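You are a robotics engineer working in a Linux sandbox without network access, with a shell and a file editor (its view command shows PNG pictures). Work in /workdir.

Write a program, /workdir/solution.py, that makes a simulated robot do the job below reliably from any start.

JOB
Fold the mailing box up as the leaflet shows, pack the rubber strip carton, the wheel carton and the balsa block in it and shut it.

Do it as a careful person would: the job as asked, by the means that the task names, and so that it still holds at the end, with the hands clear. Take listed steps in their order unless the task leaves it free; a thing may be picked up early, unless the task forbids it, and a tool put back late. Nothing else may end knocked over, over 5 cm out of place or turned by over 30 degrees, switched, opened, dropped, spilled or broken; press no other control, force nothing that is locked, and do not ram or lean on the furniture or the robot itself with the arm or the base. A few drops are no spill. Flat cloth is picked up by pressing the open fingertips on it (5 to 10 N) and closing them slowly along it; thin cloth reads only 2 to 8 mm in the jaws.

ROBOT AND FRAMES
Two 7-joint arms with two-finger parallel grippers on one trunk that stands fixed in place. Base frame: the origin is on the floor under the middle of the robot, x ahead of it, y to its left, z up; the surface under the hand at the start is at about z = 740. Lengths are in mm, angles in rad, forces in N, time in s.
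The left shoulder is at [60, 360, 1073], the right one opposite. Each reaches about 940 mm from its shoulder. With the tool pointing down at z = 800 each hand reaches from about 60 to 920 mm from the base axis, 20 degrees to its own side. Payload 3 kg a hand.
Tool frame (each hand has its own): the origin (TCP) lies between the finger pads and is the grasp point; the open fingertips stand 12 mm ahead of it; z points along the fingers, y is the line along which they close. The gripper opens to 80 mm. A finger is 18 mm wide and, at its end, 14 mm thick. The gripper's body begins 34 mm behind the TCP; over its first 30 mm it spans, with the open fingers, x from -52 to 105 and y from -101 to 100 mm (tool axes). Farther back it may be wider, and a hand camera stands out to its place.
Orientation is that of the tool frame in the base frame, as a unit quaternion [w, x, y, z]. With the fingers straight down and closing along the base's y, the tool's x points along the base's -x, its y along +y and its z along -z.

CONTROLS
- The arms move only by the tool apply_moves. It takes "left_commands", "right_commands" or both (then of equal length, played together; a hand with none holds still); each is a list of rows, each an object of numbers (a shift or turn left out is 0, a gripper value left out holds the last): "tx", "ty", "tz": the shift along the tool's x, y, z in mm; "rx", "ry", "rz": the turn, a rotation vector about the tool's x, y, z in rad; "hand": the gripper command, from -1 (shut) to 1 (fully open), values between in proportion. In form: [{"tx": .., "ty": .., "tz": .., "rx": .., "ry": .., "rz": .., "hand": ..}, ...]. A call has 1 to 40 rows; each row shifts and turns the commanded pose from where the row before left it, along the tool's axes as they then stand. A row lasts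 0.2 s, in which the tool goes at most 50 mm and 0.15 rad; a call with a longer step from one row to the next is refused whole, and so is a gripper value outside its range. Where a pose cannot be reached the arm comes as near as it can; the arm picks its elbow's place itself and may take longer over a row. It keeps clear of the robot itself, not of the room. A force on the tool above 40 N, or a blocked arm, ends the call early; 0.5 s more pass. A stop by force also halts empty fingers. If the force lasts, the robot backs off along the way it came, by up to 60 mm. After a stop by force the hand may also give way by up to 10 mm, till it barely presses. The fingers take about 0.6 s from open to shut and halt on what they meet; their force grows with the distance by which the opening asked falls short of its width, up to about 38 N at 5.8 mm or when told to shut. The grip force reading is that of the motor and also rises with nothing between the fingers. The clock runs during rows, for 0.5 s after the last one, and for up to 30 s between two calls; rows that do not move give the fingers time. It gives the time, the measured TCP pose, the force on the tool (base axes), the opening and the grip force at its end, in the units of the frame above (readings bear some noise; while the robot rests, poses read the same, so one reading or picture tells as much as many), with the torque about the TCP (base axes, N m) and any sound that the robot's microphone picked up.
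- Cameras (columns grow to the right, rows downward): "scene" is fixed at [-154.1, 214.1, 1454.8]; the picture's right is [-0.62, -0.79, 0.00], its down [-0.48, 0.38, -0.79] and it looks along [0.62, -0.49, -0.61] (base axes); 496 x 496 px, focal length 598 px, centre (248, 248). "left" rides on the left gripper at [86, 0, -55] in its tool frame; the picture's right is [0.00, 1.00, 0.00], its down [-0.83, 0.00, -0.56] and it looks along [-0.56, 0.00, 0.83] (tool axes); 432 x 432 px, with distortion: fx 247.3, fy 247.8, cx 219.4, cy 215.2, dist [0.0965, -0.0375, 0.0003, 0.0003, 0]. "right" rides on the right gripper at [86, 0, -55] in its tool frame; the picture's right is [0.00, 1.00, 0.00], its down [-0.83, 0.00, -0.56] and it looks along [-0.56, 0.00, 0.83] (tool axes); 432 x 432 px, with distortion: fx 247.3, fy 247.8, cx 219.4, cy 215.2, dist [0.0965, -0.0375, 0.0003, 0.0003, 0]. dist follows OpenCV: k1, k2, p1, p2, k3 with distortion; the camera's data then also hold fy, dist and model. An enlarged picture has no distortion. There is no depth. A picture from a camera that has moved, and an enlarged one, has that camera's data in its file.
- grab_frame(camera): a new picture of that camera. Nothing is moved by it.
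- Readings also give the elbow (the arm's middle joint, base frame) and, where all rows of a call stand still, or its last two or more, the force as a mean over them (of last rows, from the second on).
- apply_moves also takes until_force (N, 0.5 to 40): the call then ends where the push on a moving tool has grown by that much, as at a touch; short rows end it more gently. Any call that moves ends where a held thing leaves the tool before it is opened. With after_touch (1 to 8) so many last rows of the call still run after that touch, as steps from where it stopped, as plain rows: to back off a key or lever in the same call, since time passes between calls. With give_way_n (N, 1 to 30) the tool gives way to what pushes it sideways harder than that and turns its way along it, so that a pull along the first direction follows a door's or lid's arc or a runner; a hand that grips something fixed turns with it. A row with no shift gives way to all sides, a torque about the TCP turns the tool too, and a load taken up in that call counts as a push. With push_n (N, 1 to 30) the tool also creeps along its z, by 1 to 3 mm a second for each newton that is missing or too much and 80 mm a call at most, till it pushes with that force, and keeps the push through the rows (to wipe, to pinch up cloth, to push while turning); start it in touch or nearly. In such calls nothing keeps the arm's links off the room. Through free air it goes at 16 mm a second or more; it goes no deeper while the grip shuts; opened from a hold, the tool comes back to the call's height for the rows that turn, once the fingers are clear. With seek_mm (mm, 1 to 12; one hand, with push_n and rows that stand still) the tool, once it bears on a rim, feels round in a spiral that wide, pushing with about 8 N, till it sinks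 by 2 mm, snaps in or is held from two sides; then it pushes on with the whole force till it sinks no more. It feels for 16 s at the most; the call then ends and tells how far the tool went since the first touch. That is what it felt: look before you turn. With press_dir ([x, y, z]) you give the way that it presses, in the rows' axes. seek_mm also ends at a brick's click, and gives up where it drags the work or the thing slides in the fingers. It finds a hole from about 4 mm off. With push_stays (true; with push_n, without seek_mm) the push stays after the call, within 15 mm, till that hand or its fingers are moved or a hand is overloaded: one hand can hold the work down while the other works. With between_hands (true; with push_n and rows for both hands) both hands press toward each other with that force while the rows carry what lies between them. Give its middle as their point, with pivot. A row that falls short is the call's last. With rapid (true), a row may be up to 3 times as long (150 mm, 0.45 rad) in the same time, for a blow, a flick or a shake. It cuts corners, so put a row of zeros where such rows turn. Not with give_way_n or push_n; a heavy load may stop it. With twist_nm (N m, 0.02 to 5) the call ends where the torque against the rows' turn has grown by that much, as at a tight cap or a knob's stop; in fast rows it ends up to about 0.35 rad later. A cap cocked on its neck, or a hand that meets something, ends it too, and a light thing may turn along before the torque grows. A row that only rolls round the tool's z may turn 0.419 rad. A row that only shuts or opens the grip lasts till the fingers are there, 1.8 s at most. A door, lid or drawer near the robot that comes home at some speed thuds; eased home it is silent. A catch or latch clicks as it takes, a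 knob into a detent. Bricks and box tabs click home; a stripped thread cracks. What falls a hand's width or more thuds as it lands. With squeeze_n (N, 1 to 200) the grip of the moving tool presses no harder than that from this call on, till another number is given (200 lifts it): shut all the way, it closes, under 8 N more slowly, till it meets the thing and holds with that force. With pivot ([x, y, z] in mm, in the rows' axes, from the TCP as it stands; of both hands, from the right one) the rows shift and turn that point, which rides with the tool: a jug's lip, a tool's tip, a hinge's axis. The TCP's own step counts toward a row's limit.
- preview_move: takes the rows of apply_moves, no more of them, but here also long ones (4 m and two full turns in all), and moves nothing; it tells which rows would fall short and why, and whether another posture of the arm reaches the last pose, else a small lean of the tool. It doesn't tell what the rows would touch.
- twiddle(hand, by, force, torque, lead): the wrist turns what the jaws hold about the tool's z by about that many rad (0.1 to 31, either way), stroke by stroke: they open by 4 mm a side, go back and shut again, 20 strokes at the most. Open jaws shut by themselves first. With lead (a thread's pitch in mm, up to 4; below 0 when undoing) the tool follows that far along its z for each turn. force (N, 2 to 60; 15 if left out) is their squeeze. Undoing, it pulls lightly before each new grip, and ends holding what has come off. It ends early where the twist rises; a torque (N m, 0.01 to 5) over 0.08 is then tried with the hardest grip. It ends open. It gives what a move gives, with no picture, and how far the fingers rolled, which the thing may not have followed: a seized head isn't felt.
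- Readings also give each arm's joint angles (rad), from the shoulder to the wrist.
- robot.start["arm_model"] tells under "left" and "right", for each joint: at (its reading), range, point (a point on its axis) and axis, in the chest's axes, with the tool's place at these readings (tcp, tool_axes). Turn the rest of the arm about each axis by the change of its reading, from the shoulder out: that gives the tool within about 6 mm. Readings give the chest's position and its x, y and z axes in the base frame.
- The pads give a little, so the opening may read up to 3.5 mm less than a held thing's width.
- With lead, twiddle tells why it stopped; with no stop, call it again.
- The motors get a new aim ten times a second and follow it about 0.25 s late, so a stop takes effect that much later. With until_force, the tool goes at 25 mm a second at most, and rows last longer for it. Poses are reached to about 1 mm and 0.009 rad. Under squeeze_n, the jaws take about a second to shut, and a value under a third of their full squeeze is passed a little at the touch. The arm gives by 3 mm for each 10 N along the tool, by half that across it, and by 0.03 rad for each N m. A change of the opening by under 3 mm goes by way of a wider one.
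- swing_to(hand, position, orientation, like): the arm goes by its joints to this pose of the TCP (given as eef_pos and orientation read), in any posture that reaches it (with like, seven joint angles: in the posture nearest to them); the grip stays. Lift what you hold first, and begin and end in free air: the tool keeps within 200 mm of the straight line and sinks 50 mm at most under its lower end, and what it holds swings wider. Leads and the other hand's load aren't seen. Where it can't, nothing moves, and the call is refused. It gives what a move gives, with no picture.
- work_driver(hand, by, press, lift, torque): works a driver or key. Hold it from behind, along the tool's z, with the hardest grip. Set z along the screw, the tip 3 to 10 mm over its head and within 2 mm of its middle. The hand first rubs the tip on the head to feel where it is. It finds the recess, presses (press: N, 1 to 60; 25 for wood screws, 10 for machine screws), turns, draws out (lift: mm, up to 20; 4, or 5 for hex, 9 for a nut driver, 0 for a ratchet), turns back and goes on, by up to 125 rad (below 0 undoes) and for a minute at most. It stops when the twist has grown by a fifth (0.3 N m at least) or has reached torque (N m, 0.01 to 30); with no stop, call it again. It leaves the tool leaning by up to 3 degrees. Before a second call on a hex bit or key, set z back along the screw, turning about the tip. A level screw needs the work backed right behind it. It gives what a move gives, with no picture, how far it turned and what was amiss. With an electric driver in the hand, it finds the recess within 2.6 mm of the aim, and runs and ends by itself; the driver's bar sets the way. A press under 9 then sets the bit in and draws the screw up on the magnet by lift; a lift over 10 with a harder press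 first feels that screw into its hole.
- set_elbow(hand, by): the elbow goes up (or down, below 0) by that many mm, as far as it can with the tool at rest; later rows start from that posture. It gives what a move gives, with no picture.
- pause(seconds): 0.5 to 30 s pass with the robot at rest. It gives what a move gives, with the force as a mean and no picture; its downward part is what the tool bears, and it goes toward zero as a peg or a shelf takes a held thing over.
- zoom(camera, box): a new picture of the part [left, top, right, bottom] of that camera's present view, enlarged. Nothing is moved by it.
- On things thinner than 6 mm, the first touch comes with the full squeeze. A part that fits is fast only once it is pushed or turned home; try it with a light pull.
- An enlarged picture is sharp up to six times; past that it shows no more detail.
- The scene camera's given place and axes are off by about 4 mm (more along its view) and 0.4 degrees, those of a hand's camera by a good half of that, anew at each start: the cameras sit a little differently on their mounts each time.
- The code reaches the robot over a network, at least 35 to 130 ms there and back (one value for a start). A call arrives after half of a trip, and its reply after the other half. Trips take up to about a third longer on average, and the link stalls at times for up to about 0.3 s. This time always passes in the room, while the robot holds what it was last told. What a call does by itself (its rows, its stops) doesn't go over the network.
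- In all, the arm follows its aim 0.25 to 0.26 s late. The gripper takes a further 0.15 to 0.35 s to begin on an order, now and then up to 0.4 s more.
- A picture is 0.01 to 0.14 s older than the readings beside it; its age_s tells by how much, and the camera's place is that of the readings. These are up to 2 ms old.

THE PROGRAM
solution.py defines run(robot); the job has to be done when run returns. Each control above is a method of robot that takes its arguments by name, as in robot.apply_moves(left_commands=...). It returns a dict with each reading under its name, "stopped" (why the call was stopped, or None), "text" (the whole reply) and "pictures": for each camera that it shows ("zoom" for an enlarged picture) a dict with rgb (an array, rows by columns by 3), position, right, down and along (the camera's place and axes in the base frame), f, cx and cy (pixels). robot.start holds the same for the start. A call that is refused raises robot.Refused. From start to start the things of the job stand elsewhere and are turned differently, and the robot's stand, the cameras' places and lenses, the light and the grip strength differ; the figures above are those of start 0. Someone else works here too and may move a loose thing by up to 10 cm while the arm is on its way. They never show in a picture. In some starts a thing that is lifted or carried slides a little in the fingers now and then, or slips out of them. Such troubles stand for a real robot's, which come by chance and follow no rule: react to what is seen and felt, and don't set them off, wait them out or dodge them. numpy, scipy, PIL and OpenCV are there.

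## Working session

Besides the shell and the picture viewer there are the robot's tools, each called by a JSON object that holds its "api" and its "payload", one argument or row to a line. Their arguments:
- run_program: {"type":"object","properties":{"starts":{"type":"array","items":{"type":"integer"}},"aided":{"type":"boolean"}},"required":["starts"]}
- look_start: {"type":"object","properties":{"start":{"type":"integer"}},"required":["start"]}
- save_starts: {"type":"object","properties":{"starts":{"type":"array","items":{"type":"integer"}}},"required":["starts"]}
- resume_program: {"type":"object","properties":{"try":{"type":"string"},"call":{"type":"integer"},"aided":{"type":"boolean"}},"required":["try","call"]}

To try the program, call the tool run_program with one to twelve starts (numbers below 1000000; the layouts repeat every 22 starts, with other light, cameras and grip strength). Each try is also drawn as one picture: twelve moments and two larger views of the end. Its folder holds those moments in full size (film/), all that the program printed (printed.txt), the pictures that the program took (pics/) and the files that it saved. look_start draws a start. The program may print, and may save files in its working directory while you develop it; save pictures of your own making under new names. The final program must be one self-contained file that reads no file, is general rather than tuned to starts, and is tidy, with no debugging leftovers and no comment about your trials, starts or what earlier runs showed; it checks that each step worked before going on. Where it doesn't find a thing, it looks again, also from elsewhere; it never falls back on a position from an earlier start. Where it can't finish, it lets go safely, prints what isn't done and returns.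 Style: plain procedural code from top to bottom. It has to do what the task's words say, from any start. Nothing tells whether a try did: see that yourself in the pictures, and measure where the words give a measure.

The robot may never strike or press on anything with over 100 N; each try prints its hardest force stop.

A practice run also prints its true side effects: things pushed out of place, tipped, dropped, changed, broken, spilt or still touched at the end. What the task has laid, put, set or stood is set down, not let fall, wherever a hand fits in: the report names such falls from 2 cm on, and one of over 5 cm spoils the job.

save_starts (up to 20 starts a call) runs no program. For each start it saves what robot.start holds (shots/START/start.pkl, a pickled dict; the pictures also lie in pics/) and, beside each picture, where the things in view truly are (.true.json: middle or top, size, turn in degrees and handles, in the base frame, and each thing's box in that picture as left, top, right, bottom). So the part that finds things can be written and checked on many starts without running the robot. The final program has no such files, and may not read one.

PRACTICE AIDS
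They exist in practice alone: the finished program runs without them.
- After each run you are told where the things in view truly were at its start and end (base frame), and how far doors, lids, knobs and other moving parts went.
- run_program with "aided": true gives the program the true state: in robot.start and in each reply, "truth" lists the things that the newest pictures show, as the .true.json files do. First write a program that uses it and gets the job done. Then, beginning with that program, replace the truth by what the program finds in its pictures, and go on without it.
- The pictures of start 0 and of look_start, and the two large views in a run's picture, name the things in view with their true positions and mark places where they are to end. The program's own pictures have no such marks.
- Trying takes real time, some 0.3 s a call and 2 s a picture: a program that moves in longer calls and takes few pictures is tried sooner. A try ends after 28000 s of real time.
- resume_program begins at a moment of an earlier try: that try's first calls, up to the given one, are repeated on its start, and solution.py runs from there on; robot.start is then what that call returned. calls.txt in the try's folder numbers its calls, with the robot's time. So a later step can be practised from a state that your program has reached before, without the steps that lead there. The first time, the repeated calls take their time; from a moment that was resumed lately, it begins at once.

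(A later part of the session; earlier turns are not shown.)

```bash
cd /workdir/src; cat a_base.py b_arm.py c_model.py
```

```text
"""Fold the mailing box, pack the two cartons and the balsa block in it and shut it.

Lengths are in mm and angles in degrees unless said otherwise. A pose is (position, rotation matrix).
The box's frame stands on the table under the middle of the bottom panel, with y toward the lid.
A step that goes wrong raises RuntimeError; the hands then back off, look again and repeat it.
"""
import heapq

import cv2
import numpy as np
from scipy.optimize import least_squares
from scipy.spatial.transform import Rotation

TABLE = 740.0
TIP = 12.3                  # from the TCP to the fingertips
CARD = 3.0
HOVER = 130.0               # fingertip height between steps
UP = np.array([0.0, 0.0, 1.0])
SIDE = {"left": 1, "right": -1}
OTHER = {"left": "right", "right": "left"}

S = {}                      # the robot, its last readings and all that is known of the table


# ---------------------------------------------------------------- geometry

def vec(*values):
    return np.array(values, float)


def sin(degrees):
    return np.sin(np.radians(degrees))


def cos(degrees):
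    return np.cos(np.radians(degrees))


def heading(azimuth):
    return vec(cos(azimuth), sin(azimuth), 0)


def turn(axis, degrees):
    return Rotation.from_rotvec(np.radians(degrees) * np.asarray(axis, float)).as_matrix()


def tool(camera, lean=0, toward=0):
    """Fingers down, the camera on the side of one azimuth, the wrist leaning toward another."""
    return turn(heading(toward + 90), lean) @ turn(UP, camera - 180) @ np.diag([-1.0, 1, -1])


def frame(place=None):
    """The pose of a place (x, y, yaw) on the table; the box's if none is given."""
    x, y, yaw = S["box"] if place is None else place
    return vec(x, y, TABLE), turn(UP, yaw)


def to_base(points, place=None):
    origin, axes = frame(place)
    return np.asarray(points, float) @ axes.T + origin


def to_box(points, place=None):
    origin, axes = frame(place)
    return (np.asarray(points, float) - origin) @ axes


def tips_at(point, rotation, place=None):
    """The TCP pose that puts the middle of the fingertips at a point; both are given in the box's frame."""
    return to_base(vec(*point) - TIP * rotation[:, 2], place), frame(place)[1] @ rotation


def raised(pose, by):
    return pose[0] + by * UP, pose[1]


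def half_width(rotation, direction):
    """How far the shut fingertips reach from their middle in a direction."""
    return 9 * abs(rotation[:, 0] @ direction) + 13.3 * abs(rotation[:, 1] @ direction)


def rotation_vector(matrix):
    return Rotation.from_matrix(matrix).as_rotvec()


# ---------------------------------------------------------------- the arms' shape

LINKS = [(0, 0, 0), (0, 0, -1), (0, 316, 1), (82.5, 0, 1), (-82.5, 384, -1), (0, 0, 1), (88, 0, 1)]
JOINT_SIGN = vec(1, 1, 1, -1, 1, -1, 1)
JOINT_LOW = vec(-2.86, -1.72, -2.86, 0.1, -2.86, -0.57, -3.64)
JOINT_HIGH = vec(2.86, 1.72, 2.86, 3.03, 2.86, 3.12, 2.07)
JOINT_SEED = vec(-1.33, 0.47, 1.51, 2.56, -0.77, 0.7, -0.77)
# Balls that fill an arm: link, centre in that link's frame, radius. The last two are the fingers.
BALLS = np.array(
    [(2, 0, 0, -60, 58), (2, 0, 0, -110, 60), (2, 82, 60, 0, 56), (2, 82, 20, 0, 56),
     (3, 0, 0, 20, 56), (3, 0, 0, 60, 56), (3, -82, 100, 0, 58), (3, -82, 60, 0, 56),
     (4, 0, 30, 0, 52), (4, 0, 80, 0, 50), (4, 0, 0, -220, 56), (4, 0, 45, -180, 45),
     (4, 0, 75, -135, 34), (4, 0, 85, -90, 33), (4, 0, 90, -50, 34), (4, 0, -10, 0, 52),
     (5, 88, 36, 0, 46), (5, 88, 0, 0, 46), (5, 88, -20, 0, 45), (5, 44, 0, 0, 48), (6, 0, 0, 75, 46)]
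    + [(7, 0, y, z, 25) for y in (-81, -49, -16, 16, 49, 81) for z in (-59, -80)]
    + [(7, -38, 0, -60, 19), (7, -38, 0, -76, 19), (7, 86, 0, -58, 22), (7, 60, 0, -72, 14), (7, 38, 0, -85, 14),
       (7, 0, 0, -22, 22), (7, 0, 0, 0, 16)], float)
BALL_LINK = BALLS[:, 0].astype(int)


def link_frames(hand, joints):
    """The frames of the seven links and of the tool. The left arm is the right one's mirror image."""
    at = np.eye(4)
    at[:3, 3] = 60, -360, 1073
    frames = []
    for (a, d, twist), angle in zip(LINKS, joints * JOINT_SIGN + [0, 0, 0, 0, 0, np.pi, 0]):
        flat, c, s = 1.0 - abs(twist), np.cos(angle), np.sin(angle)
        at = at @ np.array([[c, -s, 0, a], [s * flat, c * flat, -twist, -d * twist],
                            [s * twist, c * twist, flat, d * flat], [0, 0, 0, 1]])
        frames.append(at)
    frames = np.array(frames + [at @ np.array([[-1, 0, 0, 0], [0, -1, 0, 0], [0, 0, 1, 207.0], [0, 0, 0, 1]])])
    if hand == "left":
        frames[:, 1, :] *= -1
        frames[7, :3, 1] *= -1
    return frames


def balls_of(hand, joints):
    frames = link_frames(hand, joints)[BALL_LINK]
    return np.einsum("nij,nj->ni", frames[:, :3, :3], BALLS[:, 1:4]) + frames[:, :3, 3]


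def arm_gap(one, other):
    """The least gap between two arms; either may be a stack of postures."""
    apart = np.linalg.norm(one[..., :, None, :] - other[..., None, :, :], axis=-1)
    return (apart - BALLS[:, 4, None] - BALLS[:, 4]).min()


def swivel_of(hand, frames):
    """How far the elbow is swung outward from upright."""
    shoulder, elbow, wrist = frames[[0, 3, 5], :3, 3]
    along = (wrist - shoulder) / np.linalg.norm(wrist - shoulder)
    out = vec(-along[1], along[0], 0) / np.hypot(along[0], along[1])
    return np.degrees(np.arctan2((elbow - shoulder) @ out * SIDE[hand], (elbow - shoulder) @ np.cross(along, out)))


def joints_for(hand, pose, joints, swivel=None):
    """Damped inverse kinematics from a nearby posture. Gives the joints and whether they reach the pose."""
    for _ in range(60):
        frames = link_frames(hand, joints)
        shift, spin = (pose[0] - frames[7, :3, 3]) / 1000, rotation_vector(pose[1] @ frames[7, :3, :3].T)
        far, askew = np.linalg.norm(shift), np.linalg.norm(spin)
        swing = 0 if swivel is None else np.radians(swivel - swivel_of(hand, frames))
        if far < 0.0004 and askew < 0.002 and abs(swing) < 0.02:
            break
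        axes = frames[:7, :3, 2] * JOINT_SIGN[:, None] * -SIDE[hand]
        jacobian = np.r_[np.cross(axes, frames[7, :3, 3] - frames[:7, :3, 3]).T / 1000, axes.T]
        inverse = jacobian.T @ np.linalg.inv(jacobian @ jacobian.T + 1e-4 * np.eye(6))
        change = inverse @ np.r_[shift, spin] / max(1, far / 0.05, askew / 0.2)
        if swivel is not None:
            along, upper = frames[5, :3, 3] - frames[0, :3, 3], frames[3, :3, 3] - frames[0, :3, 3]
            way = np.cross(along / np.linalg.norm(along), upper) * -SIDE[hand]
            slope = np.r_[np.cross(axes[:3], upper) @ way / (way @ way), 0, 0, 0, 0]
            free = slope - inverse @ jacobian @ slope
            change += free * np.clip(swing, -0.15, 0.15) / max(slope @ free, 0.02)
        joints = np.clip(joints + change, JOINT_LOW, JOINT_HIGH)
    return joints, far < 0.002 and askew < 0.01


def posture_for(hand, pose, swivel):
    """Joints for a pose with the elbow up, found without a nearby posture."""
    joints = JOINT_SEED.copy()
    frames = link_frames(hand, joints)
    wanted, has = pose[0] - frames[0, :3, 3], frames[7, :3, 3] - frames[0, :3, 3]
    joints[0] -= SIDE[hand] * (np.arctan2(wanted[1], wanted[0]) - np.arctan2(has[1], has[0]))
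    x = link_frames(hand, joints)[7, :3, :3].T @ pose[1][:, 0]
    middle = (JOINT_LOW[6] + JOINT_HIGH[6]) / 2
    joints[6] = (joints[6] - SIDE[hand] * np.arctan2(x[1], x[0]) - middle + np.pi) % (2 * np.pi) - np.pi + middle
    joints, reached = joints_for(hand, pose, np.clip(joints, JOINT_LOW, JOINT_HIGH), swivel)
    if not reached and abs(joints[6] - middle) > JOINT_HIGH[6] - middle - 0.02:
        joints[6] = 2 * middle - joints[6]
        joints, reached = joints_for(hand, pose, joints, swivel)
    return joints, reached


# ---------------------------------------------------------------- the box and the things

# Each panel of the flat blank: its parent, a point of its crease, the azimuth from the crease outward, its outline.
PANELS = {
    "bottom": (None, (0, 0), 0, [(-96.5, -79), (96.5, -79), (96.5, 79), (-96.5, 79)]),
    "front wall": ("bottom", (0, -79), -90, [(-98, -79), (-98, -124.5), (98, -124.5), (98, -79)]),
    "wall top": ("front wall", (0, -124.5), -90, [(-94, -124.5), (-94, -130.7), (94, -130.7), (94, -124.5)]),
    "inner wall": ("wall top", (0, -130.7), -90, [(-94, -130.7), (-91, -174.6), (91, -174.6), (94, -130.7)]),
    "back wall": ("bottom", (0, 79), 90, [(-96.5, 79), (-96.5, 124), (96.5, 124), (96.5, 79)]),
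    "lid": ("back wall", (0, 124), 90, [(-92, 124), (-92, 272), (92, 272), (92, 124)]),
    "flap": ("lid", (0, 272), 90, [(-88, 272), (-76, 310), (76, 310), (88, 272)]),
}
SIDES = {-1: "left side", 1: "right side"}
WINGS = {-1: "left wing", 1: "right wing"}
EARS = {(-1, -1): "left front ear", (1, -1): "right front ear", (-1, 1): "left back ear", (1, 1): "right back ear"}
for sx in (-1, 1):
    PANELS[SIDES[sx]] = ("bottom", (96.5 * sx, 0), 90 - 90 * sx,
                         [(x * sx, y) for x, y in ((96.5, -75.6), (141.5, -75.6), (141.5, 75.6), (96.5, 75.6))])
    PANELS[WINGS[sx]] = ("lid", (92 * sx, 0), 90 - 90 * sx,
                         [(x * sx, y) for x, y in ((92, 130.5), (106, 136.5), (118, 149), (129, 171), (129, 251.5), (92, 266))])
    for sy, end in ((-1, 135), (1, 128)):
        PANELS[EARS[sx, sy]] = (SIDES[sx], (0, 75.6 * sy), 90 * sy,
                                [(x * sx, y * sy) for x, y in ((99.7, 75.6), (99.7, end), (130, end), (140, end - 20), (140, 75.6))])
# For the panels that come to stand with a cut edge uppermost: at which corner of the outline that edge begins.
TOP_EDGE = {"flap": 1, **dict.fromkeys(SIDES.values(), 1), **dict.fromkeys(WINGS.values(), 3), **dict.fromkeys(EARS.values(), 3)}

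# Each thing to pack: its size and its place (x, y, yaw) in the box, which leaves room for the fingers.
THINGS = {
    "rubber strip carton": ((70, 45, 28), (-3, 48, 0)),
    "wheel carton": ((55, 45, 26), (-32, -20, 90)),
    "balsa block": ((75, 35, 25), (37, -20, 90)),
}


def panel_frames(angles):
    """For each panel, the rotation and shift that take it from the flat blank to where it is folded."""
    frames = {"bottom": (np.eye(3), np.zeros(3))}
    for name, (parent, crease, outward, _) in PANELS.items():
        if parent:
            rotation, shift = frames[parent]
            fold, pivot = turn(heading(outward - 90), angles[name]), vec(*crease, CARD / 2)
            frames[name] = rotation @ fold, rotation @ (pivot - fold @ pivot) + shift
    return frames


def lies_flat(name):
    return name is None or abs(S["angles"][name]) < 3 and lies_flat(PANELS[name][0])


def inside(outline, points):
    """Which points lie within a convex outline."""
    corners = np.array(outline, float)
    edges, rays = np.roll(corners, -1, 0) - corners, points[..., None, :2] - corners
    crossed = edges[:, 0] * rays[..., 1] - edges[:, 1] * rays[..., 0]
    return (crossed >= 0).all(-1) | (crossed <= 0).all(-1)
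```

```bash
cd /workdir/src; cat d_plan.py e_move.py
```

```text
# ---------------------------------------------------------------- planning

CELL = 4.0                  # the maps of the table: cell size, first corner, cells along x and y
MAP_CORNER = vec(60, -900)
MAP_SHAPE = (290, 450)
PARK = {hand: (vec(440, 600 * side, 1120), tool(90 * side)) for hand, side in SIDE.items()}


def map_at(grid, points):
    cells = np.round((points[..., :2] - MAP_CORNER) / CELL).astype(int)
    return grid[np.clip(cells[..., 0], 0, MAP_SHAPE[0] - 1), np.clip(cells[..., 1], 0, MAP_SHAPE[1] - 1)]


def block_gap(points, centre, axes, half):
    return np.linalg.norm(np.maximum(abs((points - centre) @ axes) - half, 0), axis=-1)


def room_gap(balls, spare=()):
    """The least gap of an arm's postures to all around it, apart from the panels and things in spare."""
    radius = BALLS[:, 4]
    gaps = [(balls[..., :-2, 2] - radius[:-2] - TABLE).min()]
    for height, away in S["clutter"]:
        gaps.append((np.hypot(map_at(away, balls), np.maximum(balls[..., 2] - TABLE - height, 0)) - radius).min())
    for side in SIDE.values():
        gaps.append((block_gap(balls, vec(60, 360 * side, 900), np.eye(3), vec(105, 105, 230)) - radius)[..., 4:].min())
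    for name, place in S["things"].items():
        if name not in spare:
            gaps.append((block_gap(balls, *frame(place), THINGS[name][0] / vec(2, 2, 1)) - radius).min())
    if S["box"] is not None:
        in_box = to_box(balls)
        for name, (rotation, shift) in panel_frames(S["angles"]).items():
            if name not in spare and not lies_flat(name):
                low, high = np.min(PANELS[name][3], 0), np.max(PANELS[name][3], 0)
                middle = rotation @ vec(*(low + high) / 2, CARD / 2) + shift
                gap = block_gap(in_box, middle, rotation, vec(*(high - low) / 2, CARD / 2)) - radius
                gaps.append(gap[..., :-2].min())
                gaps[-1] += 12 * (gaps[-1] > 0)             # the box is known closely, so it needs less room
        if S["packed"] and "bottom" not in spare:
            gaps.append((block_gap(in_box, np.zeros(3), np.eye(3), vec(60, 70, 31)) - radius)[..., :-2].min())
    return min(gaps)


def postures(hand, option):
    """The ways in which an arm goes through an option's poses: each with its merit, first joints and balls."""
    ways = []
    if option.get("hand", hand) != hand or (hand, *np.round(option["poses"][0][0] / 10)) in S["barred"]:
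        return ways
    if max(np.linalg.norm(p - 207 * r[:, 2] - vec(60, 360 * SIDE[hand], 1073)) for p, r in option["poses"]) > 810:
        return ways
    for swivel in (15, 35, 55, 75):
        joints, reached = posture_for(hand, option["poses"][0], swivel)
        path = [joints]
        for pose in option["poses"][1:]:
            if reached:
                joints, reached = joints_for(hand, pose, joints)
                path.append(joints)
        path = np.array(path)
        margin = min((path - JOINT_LOW).min(), (JOINT_HIGH - path).min(), (path[:, 3].min() - 0.6) / 2)
        if reached and margin > 0.04:
            balls = np.array([balls_of(hand, joints) for joints in path])
            room = room_gap(balls, option.get("spare", ()))
            if room > 2:
                merit = 100 * min(margin, 0.3) + 2 * min(room, 14) - 0.05 * abs(swivel - 40) - option.get("cost", 0)
                ways.append((merit, path[0], balls))
    return ways


def choose(works, holds=None):
    """The best option for a working hand and for the other one, which is parked if it has nothing to hold; or None."""
    best = None
    for hand, other in OTHER.items():
        working = [(way, option) for option in works for way in postures(hand, option)]
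        others = [{"poses": [PARK[other]]}] if holds is None else holds
        holding = [(way, option) for option in others for way in postures(other, option)] if working else []
        for work_way, work in working:
            for hold_way, hold in holding:
                merit = work_way[0] + hold_way[0]
                if best is None or merit + 35 > best[0]:
                    gap = min(arm_gap(work_way[2][:work.get("held"), None], hold_way[2]), arm_gap(work_way[2], hold_way[2][0]))
                    if gap > 10 and (best is None or merit + min(gap, 35) > best[0]):
                        best = (merit + min(gap, 35), dict(work, hand=hand, joints=work_way[1]),
                                dict(hold, hand=other, joints=hold_way[1]))
    return best and best[1:]


def swing_path(hand, start, end):
    """The balls along a swing by the joints, or None where it is unsafe or the robot would refuse it."""
    path = np.array([balls_of(hand, joints) for joints in np.linspace(start, end, int(abs(end - start).max() / 0.06) + 2)])
    tcp = path[:, -1]
    line = tcp[-1] - tcp[0]
    share = np.clip((tcp - tcp[0]) @ line / max(line @ line, 1), 0, 1)
    if np.linalg.norm(tcp - tcp[0] - share[:, None] * line, axis=1).max() > 185:
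        return None
    lowest = min(tcp[0, 2], tcp[-1, 2])
    if tcp[:, 2].min() < max(lowest - 40, min(lowest - 5, TABLE + 100)):
        return None
    return path if room_gap(path) > min(20, room_gap(path[[0, -1]]) - 3) else None


def route(goals, barred):
    """The shortest list of swings that brings the hands to their goals with the arms clear of each other."""
    stops = {}
    for hand in SIDE:
        here = (pose_of(hand), joints_of(hand))
        stops[hand] = [here, goals.get(hand, here)]
        for pose, joints in stops[hand][:2]:
            high = raised(pose, max(TABLE + 340 - pose[0][2], 60))
            for via in (high, ((high[0] + PARK[hand][0]) / 2, high[1]), (PARK[hand][0], high[1])):
                joints, reached = joints_for(hand, via, joints, 40)
                if reached:
                    stops[hand].append((via, joints))
        stops[hand].append((PARK[hand], posture_for(hand, PARK[hand], 35)[0]))
    balls = {hand: [balls_of(hand, joints) for _, joints in stops[hand]] for hand in SIDE}
    first = tuple(int(hand not in goals) for hand in SIDE)
    paths, done, queue = {}, set(), [(0, first, first, [])]
    while queue:
        cost, state, before, swings = heapq.heappop(queue)
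        if state in done:
            continue
        if swings:
            hand = swings[-1][0]
            k = list(SIDE).index(hand)
            leg = (hand, before[k], state[k])
            if leg not in paths:
                paths[leg] = swing_path(hand, stops[hand][before[k]][1], stops[hand][state[k]][1])
            path, still = paths[leg], balls[OTHER[hand]][state[1 - k]]
            ends = [balls[hand][before[k]], balls[hand][state[k]]]
            if path is None or arm_gap(path, still) < max(8, min(35, arm_gap(np.array(ends), still) - 3)):
                continue
        if state == (1, 1):
            return swings
        done.add(state)
        for k, hand in enumerate(SIDE):
            for n, (pose, joints) in enumerate(stops[hand]):
                if n != state[k] and (hand, *np.round(pose[0] / 10)) not in barred:
                    after = (n, state[1]) if k == 0 else (state[0], n)
                    length = 1 + abs(joints - stops[hand][state[k]][1]).max()
                    heapq.heappush(queue, (cost + length + 1e-6 * len(queue), after, state, swings + [(hand, pose, joints)]))
    raise RuntimeError("no safe way for the arms")


# ---------------------------------------------------------------- moving

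def call(control, **arguments):
    reply = getattr(S["robot"], control)(**arguments)
    S["readings"].update(reply)
    S["clicks"] += sum(line.count("click") for line in reply["text"].split("\n") if "heard" in line)
    return reply


def pose_of(hand):
    w, x, y, z = S["readings"][hand + "_orientation"]
    return vec(*S["readings"][hand + "_eef_pos"]), Rotation.from_quat([x, y, z, w]).as_matrix()


def joints_of(hand):
    return vec(*S["readings"][hand + "_joint angles"])


def width_of(hand):
    return S["readings"][hand + "_grip_width"]


def tips_of(hand):
    position, rotation = pose_of(hand)
    return to_box(position + TIP * rotation[:, 2])


def force_on(hand):
    return vec(*S["readings"][hand + "_ft_force"]) @ frame()[1]


def move(hand, poses, step=45.0, grip=None, rest=0, **options):
    """Takes a hand straight through poses, in rows of at most step. Tells whether it ended at a touch."""
    position, rotation = S["aim"][hand]
    joints, still = joints_of(hand), balls_of(OTHER[hand], joints_of(OTHER[hand]))
    least = min(4, arm_gap(balls_of(hand, joints), still) - 2)
    rows = []
    for pose in poses:
        shift, spin = pose[0] - position, rotation_vector(rotation.T @ pose[1])
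        count = int(max(np.linalg.norm(shift) / step, np.linalg.norm(spin) / 0.14)) + 1
        for _ in range(count):
            rows.append(dict(zip(("tx", "ty", "tz", "rx", "ry", "rz"), np.r_[shift @ rotation, spin] / count)))
            position, rotation = position + shift / count, rotation @ Rotation.from_rotvec(spin / count).as_matrix()
            joints = joints_for(hand, (position, rotation), joints)[0]
            if arm_gap(balls_of(hand, joints), still) < least:
                raise RuntimeError("the arms would touch")
    rows = [{key: float(value) for key, value in row.items()} for row in rows] + [{"tx": 0.0} for _ in range(rest)]
    if grip is not None:
        rows[0]["hand"] = grip / 40 - 1
    for first in range(0, len(rows), 40):
        reply = call("apply_moves", **{hand + "_commands": rows[first:first + 40]}, **options)
        if reply["stopped"] or "out of reach" in reply["text"]:
            S["aim"][hand] = pose_of(hand)
            if "until_force" in options and reply["stopped"] and "limit" not in reply["stopped"]:
                return True
            if reply["stopped"] or np.linalg.norm(pose_of(hand)[0] - position) > 4:
                S["aim"][OTHER[hand]] = pose_of(OTHER[hand]) if reply["stopped"] else S["aim"][OTHER[hand]]
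                raise RuntimeError(f"the {hand} hand did not get through: {reply['stopped'] or 'out of reach'}")
            return False
    S["aim"][hand] = position, rotation
    return False


def set_grip(hand, width, **options):
    call("apply_moves", **{hand + "_commands": [{"hand": width / 40 - 1}]}, **options)


def lift(hand, height=HOVER):
    """Straight up till the fingertips are at least this high."""
    by = TABLE + height + TIP - S["aim"][hand][0][2]
    if by > 1:
        move(hand, [raised(S["aim"][hand], min(by, 12)), raised(S["aim"][hand], by)])


def go(options):
    """Swings the hands of chosen options to their first poses."""
    if options is None:
        raise RuntimeError("no posture of the arms reaches there")
    barred = set()
    while True:
        goals = {option["hand"]: (option["poses"][0], option["joints"]) for option in options
                 if abs(option["joints"] - joints_of(option["hand"])).max() > 0.06
                 or np.linalg.norm(option["poses"][0][0] - S["aim"][option["hand"]][0]) > 10}
        if not goals:
            return
        for hand, pose, joints in route(goals, barred):
            x, y, z, w = Rotation.from_matrix(pose[1]).as_quat().tolist()
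            try:
                reply = call("swing_to", hand=hand, position=pose[0].tolist(), orientation=[w, x, y, z], like=joints.tolist())
            except S["robot"].Refused:
                barred.add((hand, *np.round(pose[0] / 10)))
                if pose is goals.get(hand, [None])[0]:
                    S["barred"] |= barred
                break
            S["aim"][hand] = pose_of(hand) if reply["stopped"] else pose
            if reply["stopped"]:
                raise RuntimeError(f"the {hand} arm was stopped: {reply['stopped']}")
        else:
            return



def bear_down(hand, force):
    """Lowers a hand that is in touch till it presses with a force, which then stays."""
    for _ in range(5):
        lack = force - force_on(hand)[2]
        if abs(lack) < 3:
            return
        move(hand, [raised(S["aim"][hand], -np.clip(lack / 3.2, -5, 5))], step=1.6)
    raise RuntimeError("nothing firm to press on")


def back_off():
    """Sets down or lets go what the hands hold and lifts them clear, the one that presses last."""
    for hand in sorted(SIDE, key=lambda hand: S["readings"][hand + "_ft_force"][2]):
        if S["readings"][hand + "_grasp_force"] > 8 and width_of(hand) > 1.5:
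            if width_of(hand) > 20:
                move(hand, [raised(S["aim"][hand], TABLE + TIP + 3 - S["aim"][hand][0][2])], until_force=4)
            set_grip(hand, min(width_of(hand) + 14, 80))
        lift(hand)
```

```bash
cd /workdir/src; cat f_see.py g_find.py
```

```text
# ---------------------------------------------------------------- pictures

def prepare(picture, hand, joints):
    """Adds what the searches need: colours relative to the table's wood, and the arms that may hide things."""
    rgb = cv2.GaussianBlur(picture["rgb"].astype(np.float32), (0, 0), 0.6)
    red, green, blue = np.moveaxis(np.log(rgb + 8), 2, 0)
    if (rgb[..., 1] > 250).mean() > 0.4:        # over-exposed: only blue still tells wood from card
        green = np.where((rgb[..., 1] > 248) & (rgb[..., 2] < 246), blue + 0.3, green)
    red = np.where(rgb[..., 0] > 248, np.maximum(red, green + 0.62 * (green - blue)), red)
    colours = np.dstack([red - blue, green - (red + blue) / 2, green])      # warmth, greenness, brightness
    woody = colours[(colours[..., 0] > 0.25) & (colours[..., 0] < 0.8) & (abs(colours[..., 1] - 0.05) < 0.1)]
    wood = vec(0.5, 0.06, 5.1)
    if len(woody) > 2000:
        paleness = woody[:, 1] + 0.1 * woody[:, 2]      # the floor is darker and redder than the table
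        wood = np.median(woody[paleness > np.percentile(paleness, 55)], 0)
    arms = [np.c_[balls_of(arm, joints[arm]), BALLS[:, 4] + 6][BALL_LINK < (6 if arm == hand else 8)] for arm in SIDE]
    return dict(picture, hand=hand, rgb=rgb, colours=(colours - wood).astype(np.float32), arms=np.vstack(arms),
                axes=np.column_stack([picture["right"], picture["down"], picture["along"]]))


def take_picture(hand):
    return prepare(call("grab_frame", camera=hand)["pictures"][hand], hand, {arm: joints_of(arm) for arm in SIDE})


def project(picture, points, mount=None):
    """Pixels of points in the base frame, allowing for how the camera sits on its mount."""
    mount = S["mounts"][picture["hand"]] if mount is None else mount
    rays = ((points - picture["position"]) @ picture["axes"] - mount[:3]) @ Rotation.from_rotvec(mount[3:], degrees=True).as_matrix()
    x, y = np.clip(np.moveaxis(rays[..., :2] / np.maximum(rays[..., 2:], 1), -1, 0), -1.2, 1.2)
    k1, k2, p1, p2, k3 = picture["dist"]
    r2 = x * x + y * y
    grown = 1 + r2 * (k1 + r2 * (k2 + r2 * k3))
    return np.stack([picture["cx"] + picture["f"] * (x * grown + 2 * p1 * x * y + p2 * (r2 + 2 * x * x)),
                     picture["cy"] + picture["fy"] * (y * grown + p1 * (r2 + 2 * y * y) + 2 * p2 * x * y)], -1)


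def in_view(picture, points):
    """Which points the picture shows above its own fingers and past the arms."""
    pixels = project(picture, points)
    shown = (pixels.min(-1) > 3) & (pixels[..., 0] < picture["rgb"].shape[1] - 4) & (pixels[..., 1] < picture["cy"] + 0.23 * picture["fy"])
    rays = points - picture["position"]
    length = np.linalg.norm(rays, axis=-1)
    for ball in picture["arms"]:
        centre = ball[:3] - picture["position"]
        along = rays @ centre / length
        shown &= (centre @ centre - along ** 2 > ball[3] ** 2) | (along < 0) | (along > length + ball[3])
    return shown


def sample(image, pixels):
    pixels = pixels.astype(np.float32)
    return cv2.remap(image, pixels[..., 0], pixels[..., 1], cv2.INTER_LINEAR, borderMode=cv2.BORDER_REPLICATE)


def grid_points(corner, shape, cell, height):
    x, y = np.meshgrid(corner[0] + cell * np.arange(shape[0]), corner[1] + cell * np.arange(shape[1]), indexing="ij")
    return np.dstack([x, y, np.full(shape, TABLE + height)])


def from_above(picture, points):
    """The picture's colours at a grid of points, and which of them it shows."""
    return sample(picture["colours"], project(picture, points)), in_view(picture, points)


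def is_card(colours):
    return (colours[..., 0] < -0.22) & (colours[..., 0] > -0.75) & (abs(colours[..., 1] + 0.06) < 0.09) & (colours[..., 2] > -0.35)


def is_wood(colours):
    return (abs(colours[..., 0]) < 0.17) & (abs(colours[..., 1]) < 0.04) & (abs(colours[..., 2] + 0.15) < 0.45)


def is_floor(colours):
    return colours @ [-0.1, 1, 0.04] < -0.02


def to_cells(points):
    """Map cells of points, as OpenCV draws them."""
    return np.round((points[..., 1::-1] - MAP_CORNER[::-1]) / CELL).astype(np.int32)


def draw_box(place):
    """The map cells under the box as it is folded now."""
    drawn = np.zeros(MAP_SHAPE, np.uint8)
    for name, (rotation, shift) in panel_frames(S["angles"]).items():
        corners = np.c_[PANELS[name][3], np.zeros(len(PANELS[name][3]))] @ rotation.T + shift
        cv2.fillPoly(drawn, [to_cells(to_base(corners, place))], 1)
    return drawn


def grown(mask, by):
    size = 2 * int(abs(by) / CELL) + 1
    return (cv2.dilate if by > 0 else cv2.erode)(mask.astype(np.uint8), cv2.getStructuringElement(cv2.MORPH_ELLIPSE, (size, size)))


# ---------------------------------------------------------------- finding the box

def search_box(pictures):
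    """The place at which the box's outline best matches the card seen from above."""
    points = grid_points(MAP_CORNER, MAP_SHAPE, CELL, CARD)
    votes, views = np.zeros(MAP_SHAPE), np.zeros(MAP_SHAPE)
    for picture in pictures:
        colours, shown = from_above(picture, points)
        votes += shown * (2.0 * is_card(colours) - 1)
        views += shown
    card = (votes / np.maximum(views, 1)).astype(np.float32)
    middle, best = MAP_CORNER + 100 * CELL, (-np.inf, None)
    for yaw in range(-180, 180, 4):
        drawn = draw_box((*middle, yaw))[:201, :201]
        ring = grown(drawn, 24) - grown(drawn, 4)
        match = cv2.filter2D(card, -1, (drawn / drawn.sum() - ring / ring.sum()).astype(np.float32), borderType=cv2.BORDER_CONSTANT)
        if match.max() > best[0]:
            best = match.max(), vec(*(MAP_CORNER + CELL * vec(*np.unravel_index(match.argmax(), MAP_SHAPE))), yaw)
    return best[1]


def along_edge(start, end, spacing=7.0):
    count = int(np.linalg.norm(end - start) / spacing)
    return start + (np.arange(count)[:, None] + 1) / (count + 1) * (end - start)


def top_edge(name, angles):
    """Points along the cut edge that is uppermost when a panel stands, and the direction of that edge."""
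    start, end = (vec(*corner, CARD / 2) for corner in PANELS[name][3][TOP_EDGE[name]:][:2])
    rotation, shift = panel_frames(angles)[name]
    return along_edge(start, end, np.linalg.norm(end - start) / 14) @ rotation.T + shift, rotation @ (end - start)


def box_edges():
    """Points on the box's sharp edges, each with the edge's direction and the way out of the card.

    A flat panel shows as a bright rim against the table. The cut edge of a standing one and the slots for
    the tabs show as dark lines, which have no way out.
    """
    rows = []
    flat = [name for name in PANELS if lies_flat(name)]
    for name in flat:
        corners = np.c_[PANELS[name][3], np.full(len(PANELS[name][3]), CARD)]
        for start, end in zip(corners, np.roll(corners, -1, 0)):
            out = np.cross(end - start, UP) / np.linalg.norm(end - start)
            out *= np.sign(out @ (start - corners.mean(0)))
            for point in along_edge(start, end):
                beside = [other for other in PANELS if inside(PANELS[other][3], point + 5 * out)]
                if not beside or all(other in EARS.values() and other not in flat and PANELS[other][0] != name for other in beside):
                    rows.append([point - 0.6 * out, end - start, out])
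    for name in TOP_EDGE:
        if 60 < S["angles"][name] < 120:
            points, direction = top_edge(name, S["angles"])
            rows += [[point, direction, np.zeros(3)] for point in points]
    if S["angles"]["inner wall"] > 60:
        rows += [[point, heading(0), heading(-90)] for point in along_edge(vec(-85, -80.5, 47.5), vec(85, -80.5, 47.5), 5)]
    else:
        rows += [[vec(sx * x, -72.8, 2), heading(0), np.zeros(3)] for sx in SIDES for x in range(39, 69, 4)]
    return np.array(rows)


def unhidden(picture, points):
    """Which points of the box's frame no standing panel or arm hides."""
    shown = in_view(picture, to_base(points))
    for name, (rotation, shift) in panel_frames(S["angles"]).items():
        if not lies_flat(name):
            eye, flat = (to_box(picture["position"]) - shift) @ rotation - CARD / 2 * UP, (points - shift) @ rotation - CARD / 2 * UP
            share = eye[2] / (eye[2] - flat[:, 2] + 1e-9)
            shown &= ~((share > 0) & (share < 0.97) & inside(PANELS[name][3], eye + share[:, None] * (flat - eye)))
    return shown


def across_edge(picture, points, directions):
    """The pixels of edge points and the picture's direction across the edge at each."""
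    pixels = project(picture, points)
    along = project(picture, points + directions / np.linalg.norm(directions, axis=-1, keepdims=True)) - pixels
    return pixels, along[:, ::-1] * [1, -1] / (np.linalg.norm(along, axis=1, keepdims=True) + 1e-9)


def brown_line(picture, pixels, across, offsets):
    """How much darker and browner than its neighbours the picture is at offsets across an edge."""
    spread = max(2.0, 0.018 * picture["f"] * 180 / (picture["position"][2] - TABLE))
    left, middle, right = (sample(picture["colours"], pixels[:, None] + (offsets + aside)[:, None] * across[:, None])
                           for aside in (-spread, 0, spread))
    darker = (0.6 * np.minimum(left, right) + 0.4 * np.maximum(left, right) - middle)[..., 2]
    browner = [1.5 * (middle - beside)[..., 0] for beside in (left, right)]
    return np.clip(darker, np.minimum(*browner), np.maximum(*browner))


def match_edges(picture, edges, reach):
    """Looks across each edge for where it truly is. Gives the points found, their pixels and directions across."""
    edges = edges[unhidden(picture, edges[:, 0]) & unhidden(picture, edges[:, 0] + 5 * edges[:, 2])]
    if len(edges) == 0:
        return np.zeros((0, 3)), np.zeros((0, 2)), np.zeros((0, 2)), 0
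    points = to_base(edges[:, 0])
    pixels, across = across_edge(picture, points, edges[:, 1] @ frame()[1].T)
    outward = ((project(picture, to_base(edges[:, 0] + edges[:, 2])) - pixels) * across).sum(1)
    across *= np.where(outward < 0, -1, 1)[:, None]
    offsets = np.arange(-reach, reach + 0.1, 0.25)
    within, beyond = (sample(picture["rgb"][..., 2], pixels[:, None] + (offsets + aside)[:, None] * across[:, None]) for aside in (-1, 1))
    rim = (within - beyond) / (within.max(1, keepdims=True) + 10)
    strength = np.where(edges[:, 2].any(1)[:, None], rim, brown_line(picture, pixels, across, offsets) / 2)
    found = strength.max(1) > 0.04
    best = offsets[(strength * (1 - 0.3 * (offsets / reach) ** 2)).argmax(1)]
    return edges[found, 0], (pixels + best[:, None] * across)[found], across[found], len(edges)


def fit_box(pictures, slack=10.0, calibrate=False):
    """Fits the box's place to the edges in pictures, and with calibrate the cameras' mounts too.

    The slack is how far off the place may be. Tells whether enough of the edges were found where they should be.
    """
    edges, before = box_edges(), S["box"].copy()
    mount_slack = np.tile([1.25, 1.25, 1.25, 0.125, 0.125, 0.125], 2)

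    def misses(values):
        mounts = dict(zip(SIDE, values[3:].reshape(2, 6))) if calibrate else S["mounts"]
        return np.concatenate([((project(picture, to_base(points, values[:3]), mounts[picture["hand"]]) - pixels) * across).sum(1)
                               for picture, (points, pixels, across, _) in zip(pictures, matches)])

    def weighted(values):
        return np.r_[misses(values) * weights, (values[:3] - before) * [1, 1, 2.5] / slack, values[3:] / mount_slack[:len(values) - 3]]

    values = np.r_[S["box"], S["mounts"]["left"], S["mounts"]["right"]] if calibrate else S["box"].copy()
    for reach in (12, 8, 5, 3, 2) if slack > 5 else (5, 3, 2):
        matches = [match_edges(picture, edges, reach) for picture in pictures]
        for _ in range(2):
            weights = 1 / np.sqrt(1 + (misses(values) / (0.35 * reach)) ** 2)
            values = least_squares(weighted, values, method="lm").x
        S["box"] = values[:3]
        if calibrate:
            S["mounts"] = dict(zip(SIDE, values[3:].reshape(2, 6)))
    close, looked_for = (abs(misses(values)) < 1.3).sum(), sum(match[3] for match in matches)
    S["fit"] = int(close), looked_for
    if close >= max(4 * slack, 0.5 * looked_for):
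        return True
    S["box"] = before
    return False


def standing_angle(picture, name):
    """The angle at which a panel's cut edge shows best, or 0 if the panel does not stand."""
    angles, scores = np.arange(-30 if name in EARS.values() else 45, 120, 1.0), []
    for angle in angles:
        points, direction = top_edge(name, dict(S["angles"], **{name: angle}))
        pixels, across = across_edge(picture, to_base(points), frame()[1] @ direction)
        darkness = brown_line(picture, pixels, across, np.zeros(1))[:, 0][in_view(picture, to_base(points))]
        scores.append(np.clip(darkness, -0.1, 0.6).mean() if len(darkness) >= 5 else -0.1)
    scores = np.convolve(scores, [0.25, 0.5, 0.25], "same")
    S["score"] = scores.max()
    return max(angles[scores.argmax()], 0.0) if scores.max() > 0.06 else 0.0
```

```bash
cd /workdir/src; cat h_things.py i_look.py j_carry.py
```

```text
# ---------------------------------------------------------------- finding the things and the free table

def shares_of(pictures, points, tests):
    """For each colour test, its mean over the pictures that show a grid point. Nearer pictures count more."""
    sums, total = np.zeros((len(tests), *points.shape[:2])), np.zeros(points.shape[:2])
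    for picture in pictures:
        colours, shown = from_above(picture, points)
        weight = shown * (500 / np.linalg.norm(points - picture["position"], axis=-1)) ** 4
        sums += [weight * test(colours) for test in tests]
        total += weight
    return (sums / np.maximum(total, 1e-9)).astype(np.float32)


def own_colour(name, colours):
    """How much each colour is like a carton's printed band, or like balsa."""
    warmth, greenness, brightness = np.moveaxis(colours, -1, 0)
    tint = greenness - 0.15 * warmth            # zero for the table, for white card and for any blend of them
    if name == "balsa block":
        return np.clip((brightness - greenness - warmth / 2) / 0.18, 0, 1) * (warmth > -0.29) * (greenness > -0.035) * (tint < 0.08)
    return np.clip(tint / (0.1 if name == "rubber strip carton" else -0.1) - 0.2, 0, 1) * (warmth > -0.55)


def search_thing(name, pictures, middle, reach, cell):
    """The place (x, y, yaw) at which a thing's top face shows best, or None if nothing looks like it."""
    length, width, height = THINGS[name][0]
    corner = middle[:2] - reach
    points = grid_points(corner, [int(2 * reach / cell)] * 2, cell, height)
    own, card, wood = shares_of(pictures, points, [lambda colours: own_colour(name, colours), is_card, is_wood])
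    if name != "balsa block":                   # a wide patch of the colour belongs to something else
        own *= 1 - grown(grown(own > 0.5, -32 * CELL / cell), 44 * CELL / cell)
    ground = np.maximum(wood, card * map_at(grown(draw_box(S["box"]), 20), points))
    offsets = np.dstack(np.meshgrid(*[cell * np.arange(-int(56 / cell), int(56 / cell) + 1)] * 2, indexing="ij"))
    best = 0, None
    for yaw in np.arange(0, 180 if name == "balsa block" else 360, 2 * cell):
        x, y = np.moveaxis(offsets @ turn(UP, yaw)[:2, :2], -1, 0)
        past_end, past_side = abs(x) - length / 2, abs(y) - width / 2
        face = np.clip(0.5 - np.maximum(past_end, past_side) / cell, 0, 1)
        ends, sides = ((one > 1) & (one < 10) & (other < 0) for one, other in ((past_end, past_side), (past_side, past_end)))
        if name == "balsa block":
            around, parts = np.maximum(ground - own, 0), [(own, face), (own, face)]
        else:
            band, margin = (face * np.clip(0.5 + (sign * y - width / 4) / cell, 0, 1) for sign in (1, -1))
            around, parts = np.maximum(ground, 0.6 * own), [(own, band), (card, margin), (np.maximum(card, own), face)]
        parts += [(np.sqrt(around), strip & (axis * sign > 0)) for strip, axis in ((ends, x), (sides, y)) for sign in (1, -1)]
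        match = np.prod([cv2.filter2D(image, -1, (part / part.sum()).astype(np.float32), borderType=cv2.BORDER_CONSTANT)
                         for image, part in parts], 0)
        if match.max() > best[0]:
            best = match.max(), vec(*corner + cell * vec(*np.unravel_index(match.argmax(), match.shape)), yaw)
    S["score"] = best[0]
    return best[1] if best[0] > 0.13 else None


def draw_thing(name, place):
    drawn = np.zeros(MAP_SHAPE, np.uint8)
    corners = vec((1, 1, 0), (1, -1, 0), (-1, -1, 0), (-1, 1, 0)) * THINGS[name][0] / 2
    return cv2.fillPoly(drawn, [to_cells(to_base(corners, place))], 1)


def distance_from(mask):
    return CELL * cv2.distanceTransform(1 - mask.astype(np.uint8), cv2.DIST_L2, 5)


def map_table(pictures):
    """Maps where the table is bare, where other things lie on it and where the tall leaflets stand."""
    points = grid_points(MAP_CORNER, MAP_SHAPE, CELL, 0)
    wood, card, floor, seen = shares_of(pictures, points, [is_wood, is_card, is_floor, lambda colours: 1])
    ours = grown(draw_box(S["box"]), 8)
    for name, place in S["things"].items():
        ours |= grown(draw_thing(name, place), 16)
    tabletop = np.where(ours, 0, wood * (1 - floor) - floor)
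    best = -np.inf, None
    for azimuth in range(-60, 61):                  # the front edge is the line that best parts table from floor
        ahead = np.clip(points @ heading(azimuth) / CELL, 0, 200).astype(int)
        step = np.correlate(np.bincount(ahead.ravel(), tabletop.ravel()), [-1] * 5 + [1] * 5)[25:120]
        if step.max() > best[0]:
            best = step.max(), ahead >= step.argmax() + 30
    behind_edge = grown(best[1], -8) > 0
    bare = grown(grown((wood > 0.25) | (ours > 0), 8), -8) > 0
    tall = grown(grown(grown((card > 0.5) & (ours == 0), 12), -56), 52) & ~bare
    tall |= grown(tall, 200) & (seen < 0.5)
    strewn = grown(grown(~bare & behind_edge, -8), 8)
    S["table"] = distance_from(1 - grown(grown(bare & best[1] & (grown(floor * (1 - ours) > 0.6, -4) == 0), -24), 24))
    S["clutter"] = [(42, distance_from(strewn)), (110, distance_from(grown(strewn, -64))), (275, distance_from(tall))]


# ---------------------------------------------------------------- looking

BASE = (0, 0, 0)            # the place whose frame has the base's axes


def view_option(point, camera, height, place=None, **more):
    """The pose in which a hand's camera looks down from a height above a point."""
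    rotation = tool(camera, 21, camera + 180)
    return dict(more, poses=[tips_at(vec(*point, height) - rotation @ vec(86, 0, -55 - TIP), rotation, place)])


def look_from(point, height, place=None, cameras=(90, -90, 0, 180), **more):
    """A picture from above a point, or from as near to it as an arm comes."""
    for aside in (0, 70, 140):
        chosen = choose([view_option(point + aside * heading(azimuth)[:2], camera, height, place, **more)
                         for camera in cameras for azimuth in (range(0, 360, 60) if aside else [0])])
        if chosen:
            break
    go(chosen)
    return take_picture(chosen[0]["hand"])


def look_over_table(ahead):
    """Two pictures from high up that together show the table."""
    go(choose([view_option((ahead, 230), 90, 560, BASE, hand="left")], [view_option((ahead, -270), -90, 560, BASE, hand="right")]))
    return [take_picture(hand) for hand in SIDE]


def find_thing(name, pictures):
    """Finds a thing in the pictures, or else in new ones from other places, which join them."""
    for point in ((450, -450), (700, -250), (700, 50), (450, -100), (450, 300), None):
        place = search_thing(name, pictures, vec(640, -120), 600, CELL)
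        if place is not None:
            S["things"][name] = place
            return
        if point is None:
            raise RuntimeError(f"the {name} is not to be seen")
        pictures.append(look_from(point, 440, BASE))


def survey():
    """Finds the flat blank and the things, calibrates the hand cameras on the blank and maps the table."""
    for hand in SIDE:
        lift(hand, 340)
    pictures = look_over_table(560 - 50 * (S["failures"] % 3))
    S["box"] = search_box(pictures)
    pictures += [look_from(vec(0, 90), 440, cameras=[90], hand="left"), look_from(vec(0, 210), 440, cameras=[0, 180], hand="left"),
                 look_from(vec(0, -70), 440, cameras=[-90], hand="right"), look_from(vec(0, -230), 440, cameras=[0, 180], hand="right")]
    S["box"] = search_box(pictures[2:])
    if not fit_box(pictures[2:], calibrate=True):
        S["box"] = None
        raise RuntimeError("the box is not to be seen")
    for name in THINGS:
        find_thing(name, pictures)
    pictures.append(look_from(np.mean(list(S["things"].values()), 0)[:2], 500, BASE))
    for name in THINGS:
        find_thing(name, pictures)
    map_table(pictures)


def find_box():
    """Finds the box again from above, and the things that lie around it. Gives the picture."""
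    pictures = [look_from(vec(0, 120 if S["packed"] else 45), 420)]
    if not fit_box(pictures):
        before = S["box"]
        pictures.append(look_from(vec(0, 0 if S["packed"] else 150), 500))
        S["box"] = search_box(pictures)
        if np.linalg.norm((S["box"] - before) * [1, 1, 3]) > 220 or not fit_box(pictures):
            S["box"] = before
            raise RuntimeError("the box is not to be seen")
    for name, place in S["things"].items():
        seen = search_thing(name, pictures, place, 170, CELL)
        S["things"][name] = place if seen is None else seen
    return pictures[0]


def glance(options):
    """Checks the box's place from where the hands hover."""
    if not fit_box([take_picture(option["hand"]) for option in options if "rotation" in option], slack=1.0):
        raise RuntimeError("the box is not where it was")


# ---------------------------------------------------------------- holding and shifting the box

def press_options(points, cameras=(90, -90), width=20, lean=0, toward=0, height=CARD, cost=0):
    """Ways to hold the box down with the fingertips."""
    options = []
    for x, y in points:
        for camera in cameras:
            rotation = tool(camera, lean, toward)
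            point = vec(x, y, height + half_width(rotation, UP))
            if map_at(S["table"], to_base(point)) > 20:
                touch = tips_at(point, rotation)
                options.append(dict(poses=[raised(touch, HOVER - point[2]), touch], point=point, rotation=rotation, width=width, cost=cost))
    return options


def press(hold, force=25):
    hand, touch = hold["hand"], tips_at(hold["point"], hold["rotation"])
    move(hand, [raised(touch, 55), raised(touch, 4)], grip=hold["width"])
    move(hand, [(2 * S["aim"][hand][0] - pose_of(hand)[0] - 6 * UP, touch[1])], step=1.3)
    bear_down(hand, force)


def pinch_option(sx, y, rotation, **more):
    point = vec(96.5 * sx, y, 23)
    grasp = tips_at(point, rotation)
    return dict(more, poses=[raised(grasp, HOVER - 23), grasp], point=point, rotation=rotation, sx=sx)


def pinch(option):
    """Takes a side wall between the fingers. The wall comes upright, and the box shifts to suit."""
    hand, grasp = option["hand"], tips_at(option["point"], option["rotation"])
    move(hand, [raised(grasp, 50)], grip=34)
    move(hand, [grasp], step=25)
    set_grip(hand, 0)
    if not 1.2 < width_of(hand) < 6:
        raise RuntimeError("the side wall is not between the fingers")


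def taken_cells(names):
    """The map cells under the named things and under all that is no part of the job."""
    return np.any([draw_thing(name, S["things"][name]) for name in names] + [S["clutter"][0][1] == 0], 0)


def best_places(places, costs, now):
    """The cheapest places that differ well from each other and from the present one."""
    best = [now]
    for place in places[np.argsort(costs)]:
        if len(best) < 16 and all(np.linalg.norm((place - other) * [1, 1, 2]) > 40 for other in best):
            best.append(place)
    return best[1:]


def places_for_box():
    """Places to which the box can slide without touching anything, the handiest for the arms first."""
    rim = np.vstack(cv2.findContours(draw_box(S["box"]), cv2.RETR_LIST, cv2.CHAIN_APPROX_NONE)[0])[::3, 0, ::-1]
    rim = to_box(np.c_[MAP_CORNER + CELL * rim, np.zeros(len(rim))])
    free = distance_from(taken_cells(S["things"]))

    def spread(points, places):
        c, s = cos(places[:, 2:]), sin(places[:, 2:])
        return places[:, None, :2] + np.dstack([c * points[:, 0] - s * points[:, 1], s * points[:, 0] + c * points[:, 1]])

    places = np.stack(np.meshgrid(np.arange(360, 680, 15.0), np.arange(-330, 300, 15.0), np.arange(-30, 91, 10.0)), -1).reshape(-1, 3)
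    borne = vec((-90, -80), (90, -80), (-90, 80), (90, 80), (0, 200 if S["packed"] else -120))
    places = places[map_at(S["table"], spread(borne, places)).min(1) > 12]
    least = np.minimum(map_at(free, spread(rim, S["box"][None])) - 3, 12)
    for share in np.linspace(1, 0.1, 10):
        places = places[(map_at(free, spread(rim, S["box"] + share * (places - S["box"]))) >= least).all(1)]
    middle = spread(vec((0, 110 if S["packed"] else -30)), places)[:, 0]
    cost = (((middle - [500, 0]) / [70, 150]) ** 2).sum(1) + (places[:, 2] / 30) ** 2 + (((places - S["box"]) / [300, 300, 90]) ** 2).sum(1)
    cost += (np.maximum(40 - map_at(free, spread(rim, places)).min(1), 0) / 18) ** 2
    cost += (np.maximum(300 - map_at(S["clutter"][-1][1], places), 0) / 30) ** 2
    return best_places(places, cost, S["box"])


def carry_options(place):
    options = []
    for sx in (sx for sx in SIDES if S["angles"][SIDES[sx]] > 60):
        for camera in (90, -90):
            option = pinch_option(sx, 10, tool(camera), spare=list(PANELS))
            option["poses"] += [tips_at(option["point"], option["rotation"], S["box"] + share * (place - S["box"])) for share in (0.5, 1)]
            options.append(option)
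    return options


def carry(chosen, place):
    """Slides the box to a place by a side wall."""
    go(chosen)
    glance(chosen)
    work, start = chosen[0], S["box"]
    pinch(work)
    move(work["hand"], [tips_at(work["point"], work["rotation"], start + share * (place - start)) for share in np.linspace(0.1, 1, 10)], step=20)
    S["box"] = place.copy()
    set_grip(work["hand"], 30)
    lift(work["hand"])
    find_box()


def get_ready(options_for, *arguments):
    """Brings the hands over a step's start. Where no postures reach, the box is first shifted to where some do."""
    chosen, here = choose(*options_for(*arguments)), S["box"]
    for place in places_for_box() if chosen is None else []:
        way = choose(carry_options(place))
        S["box"] = place
        suits = way and choose(*options_for(*arguments))
        S["box"] = here
        if suits:
            carry(way, place)
            chosen = choose(*options_for(*arguments))
            break
    go(chosen)
    return chosen
```

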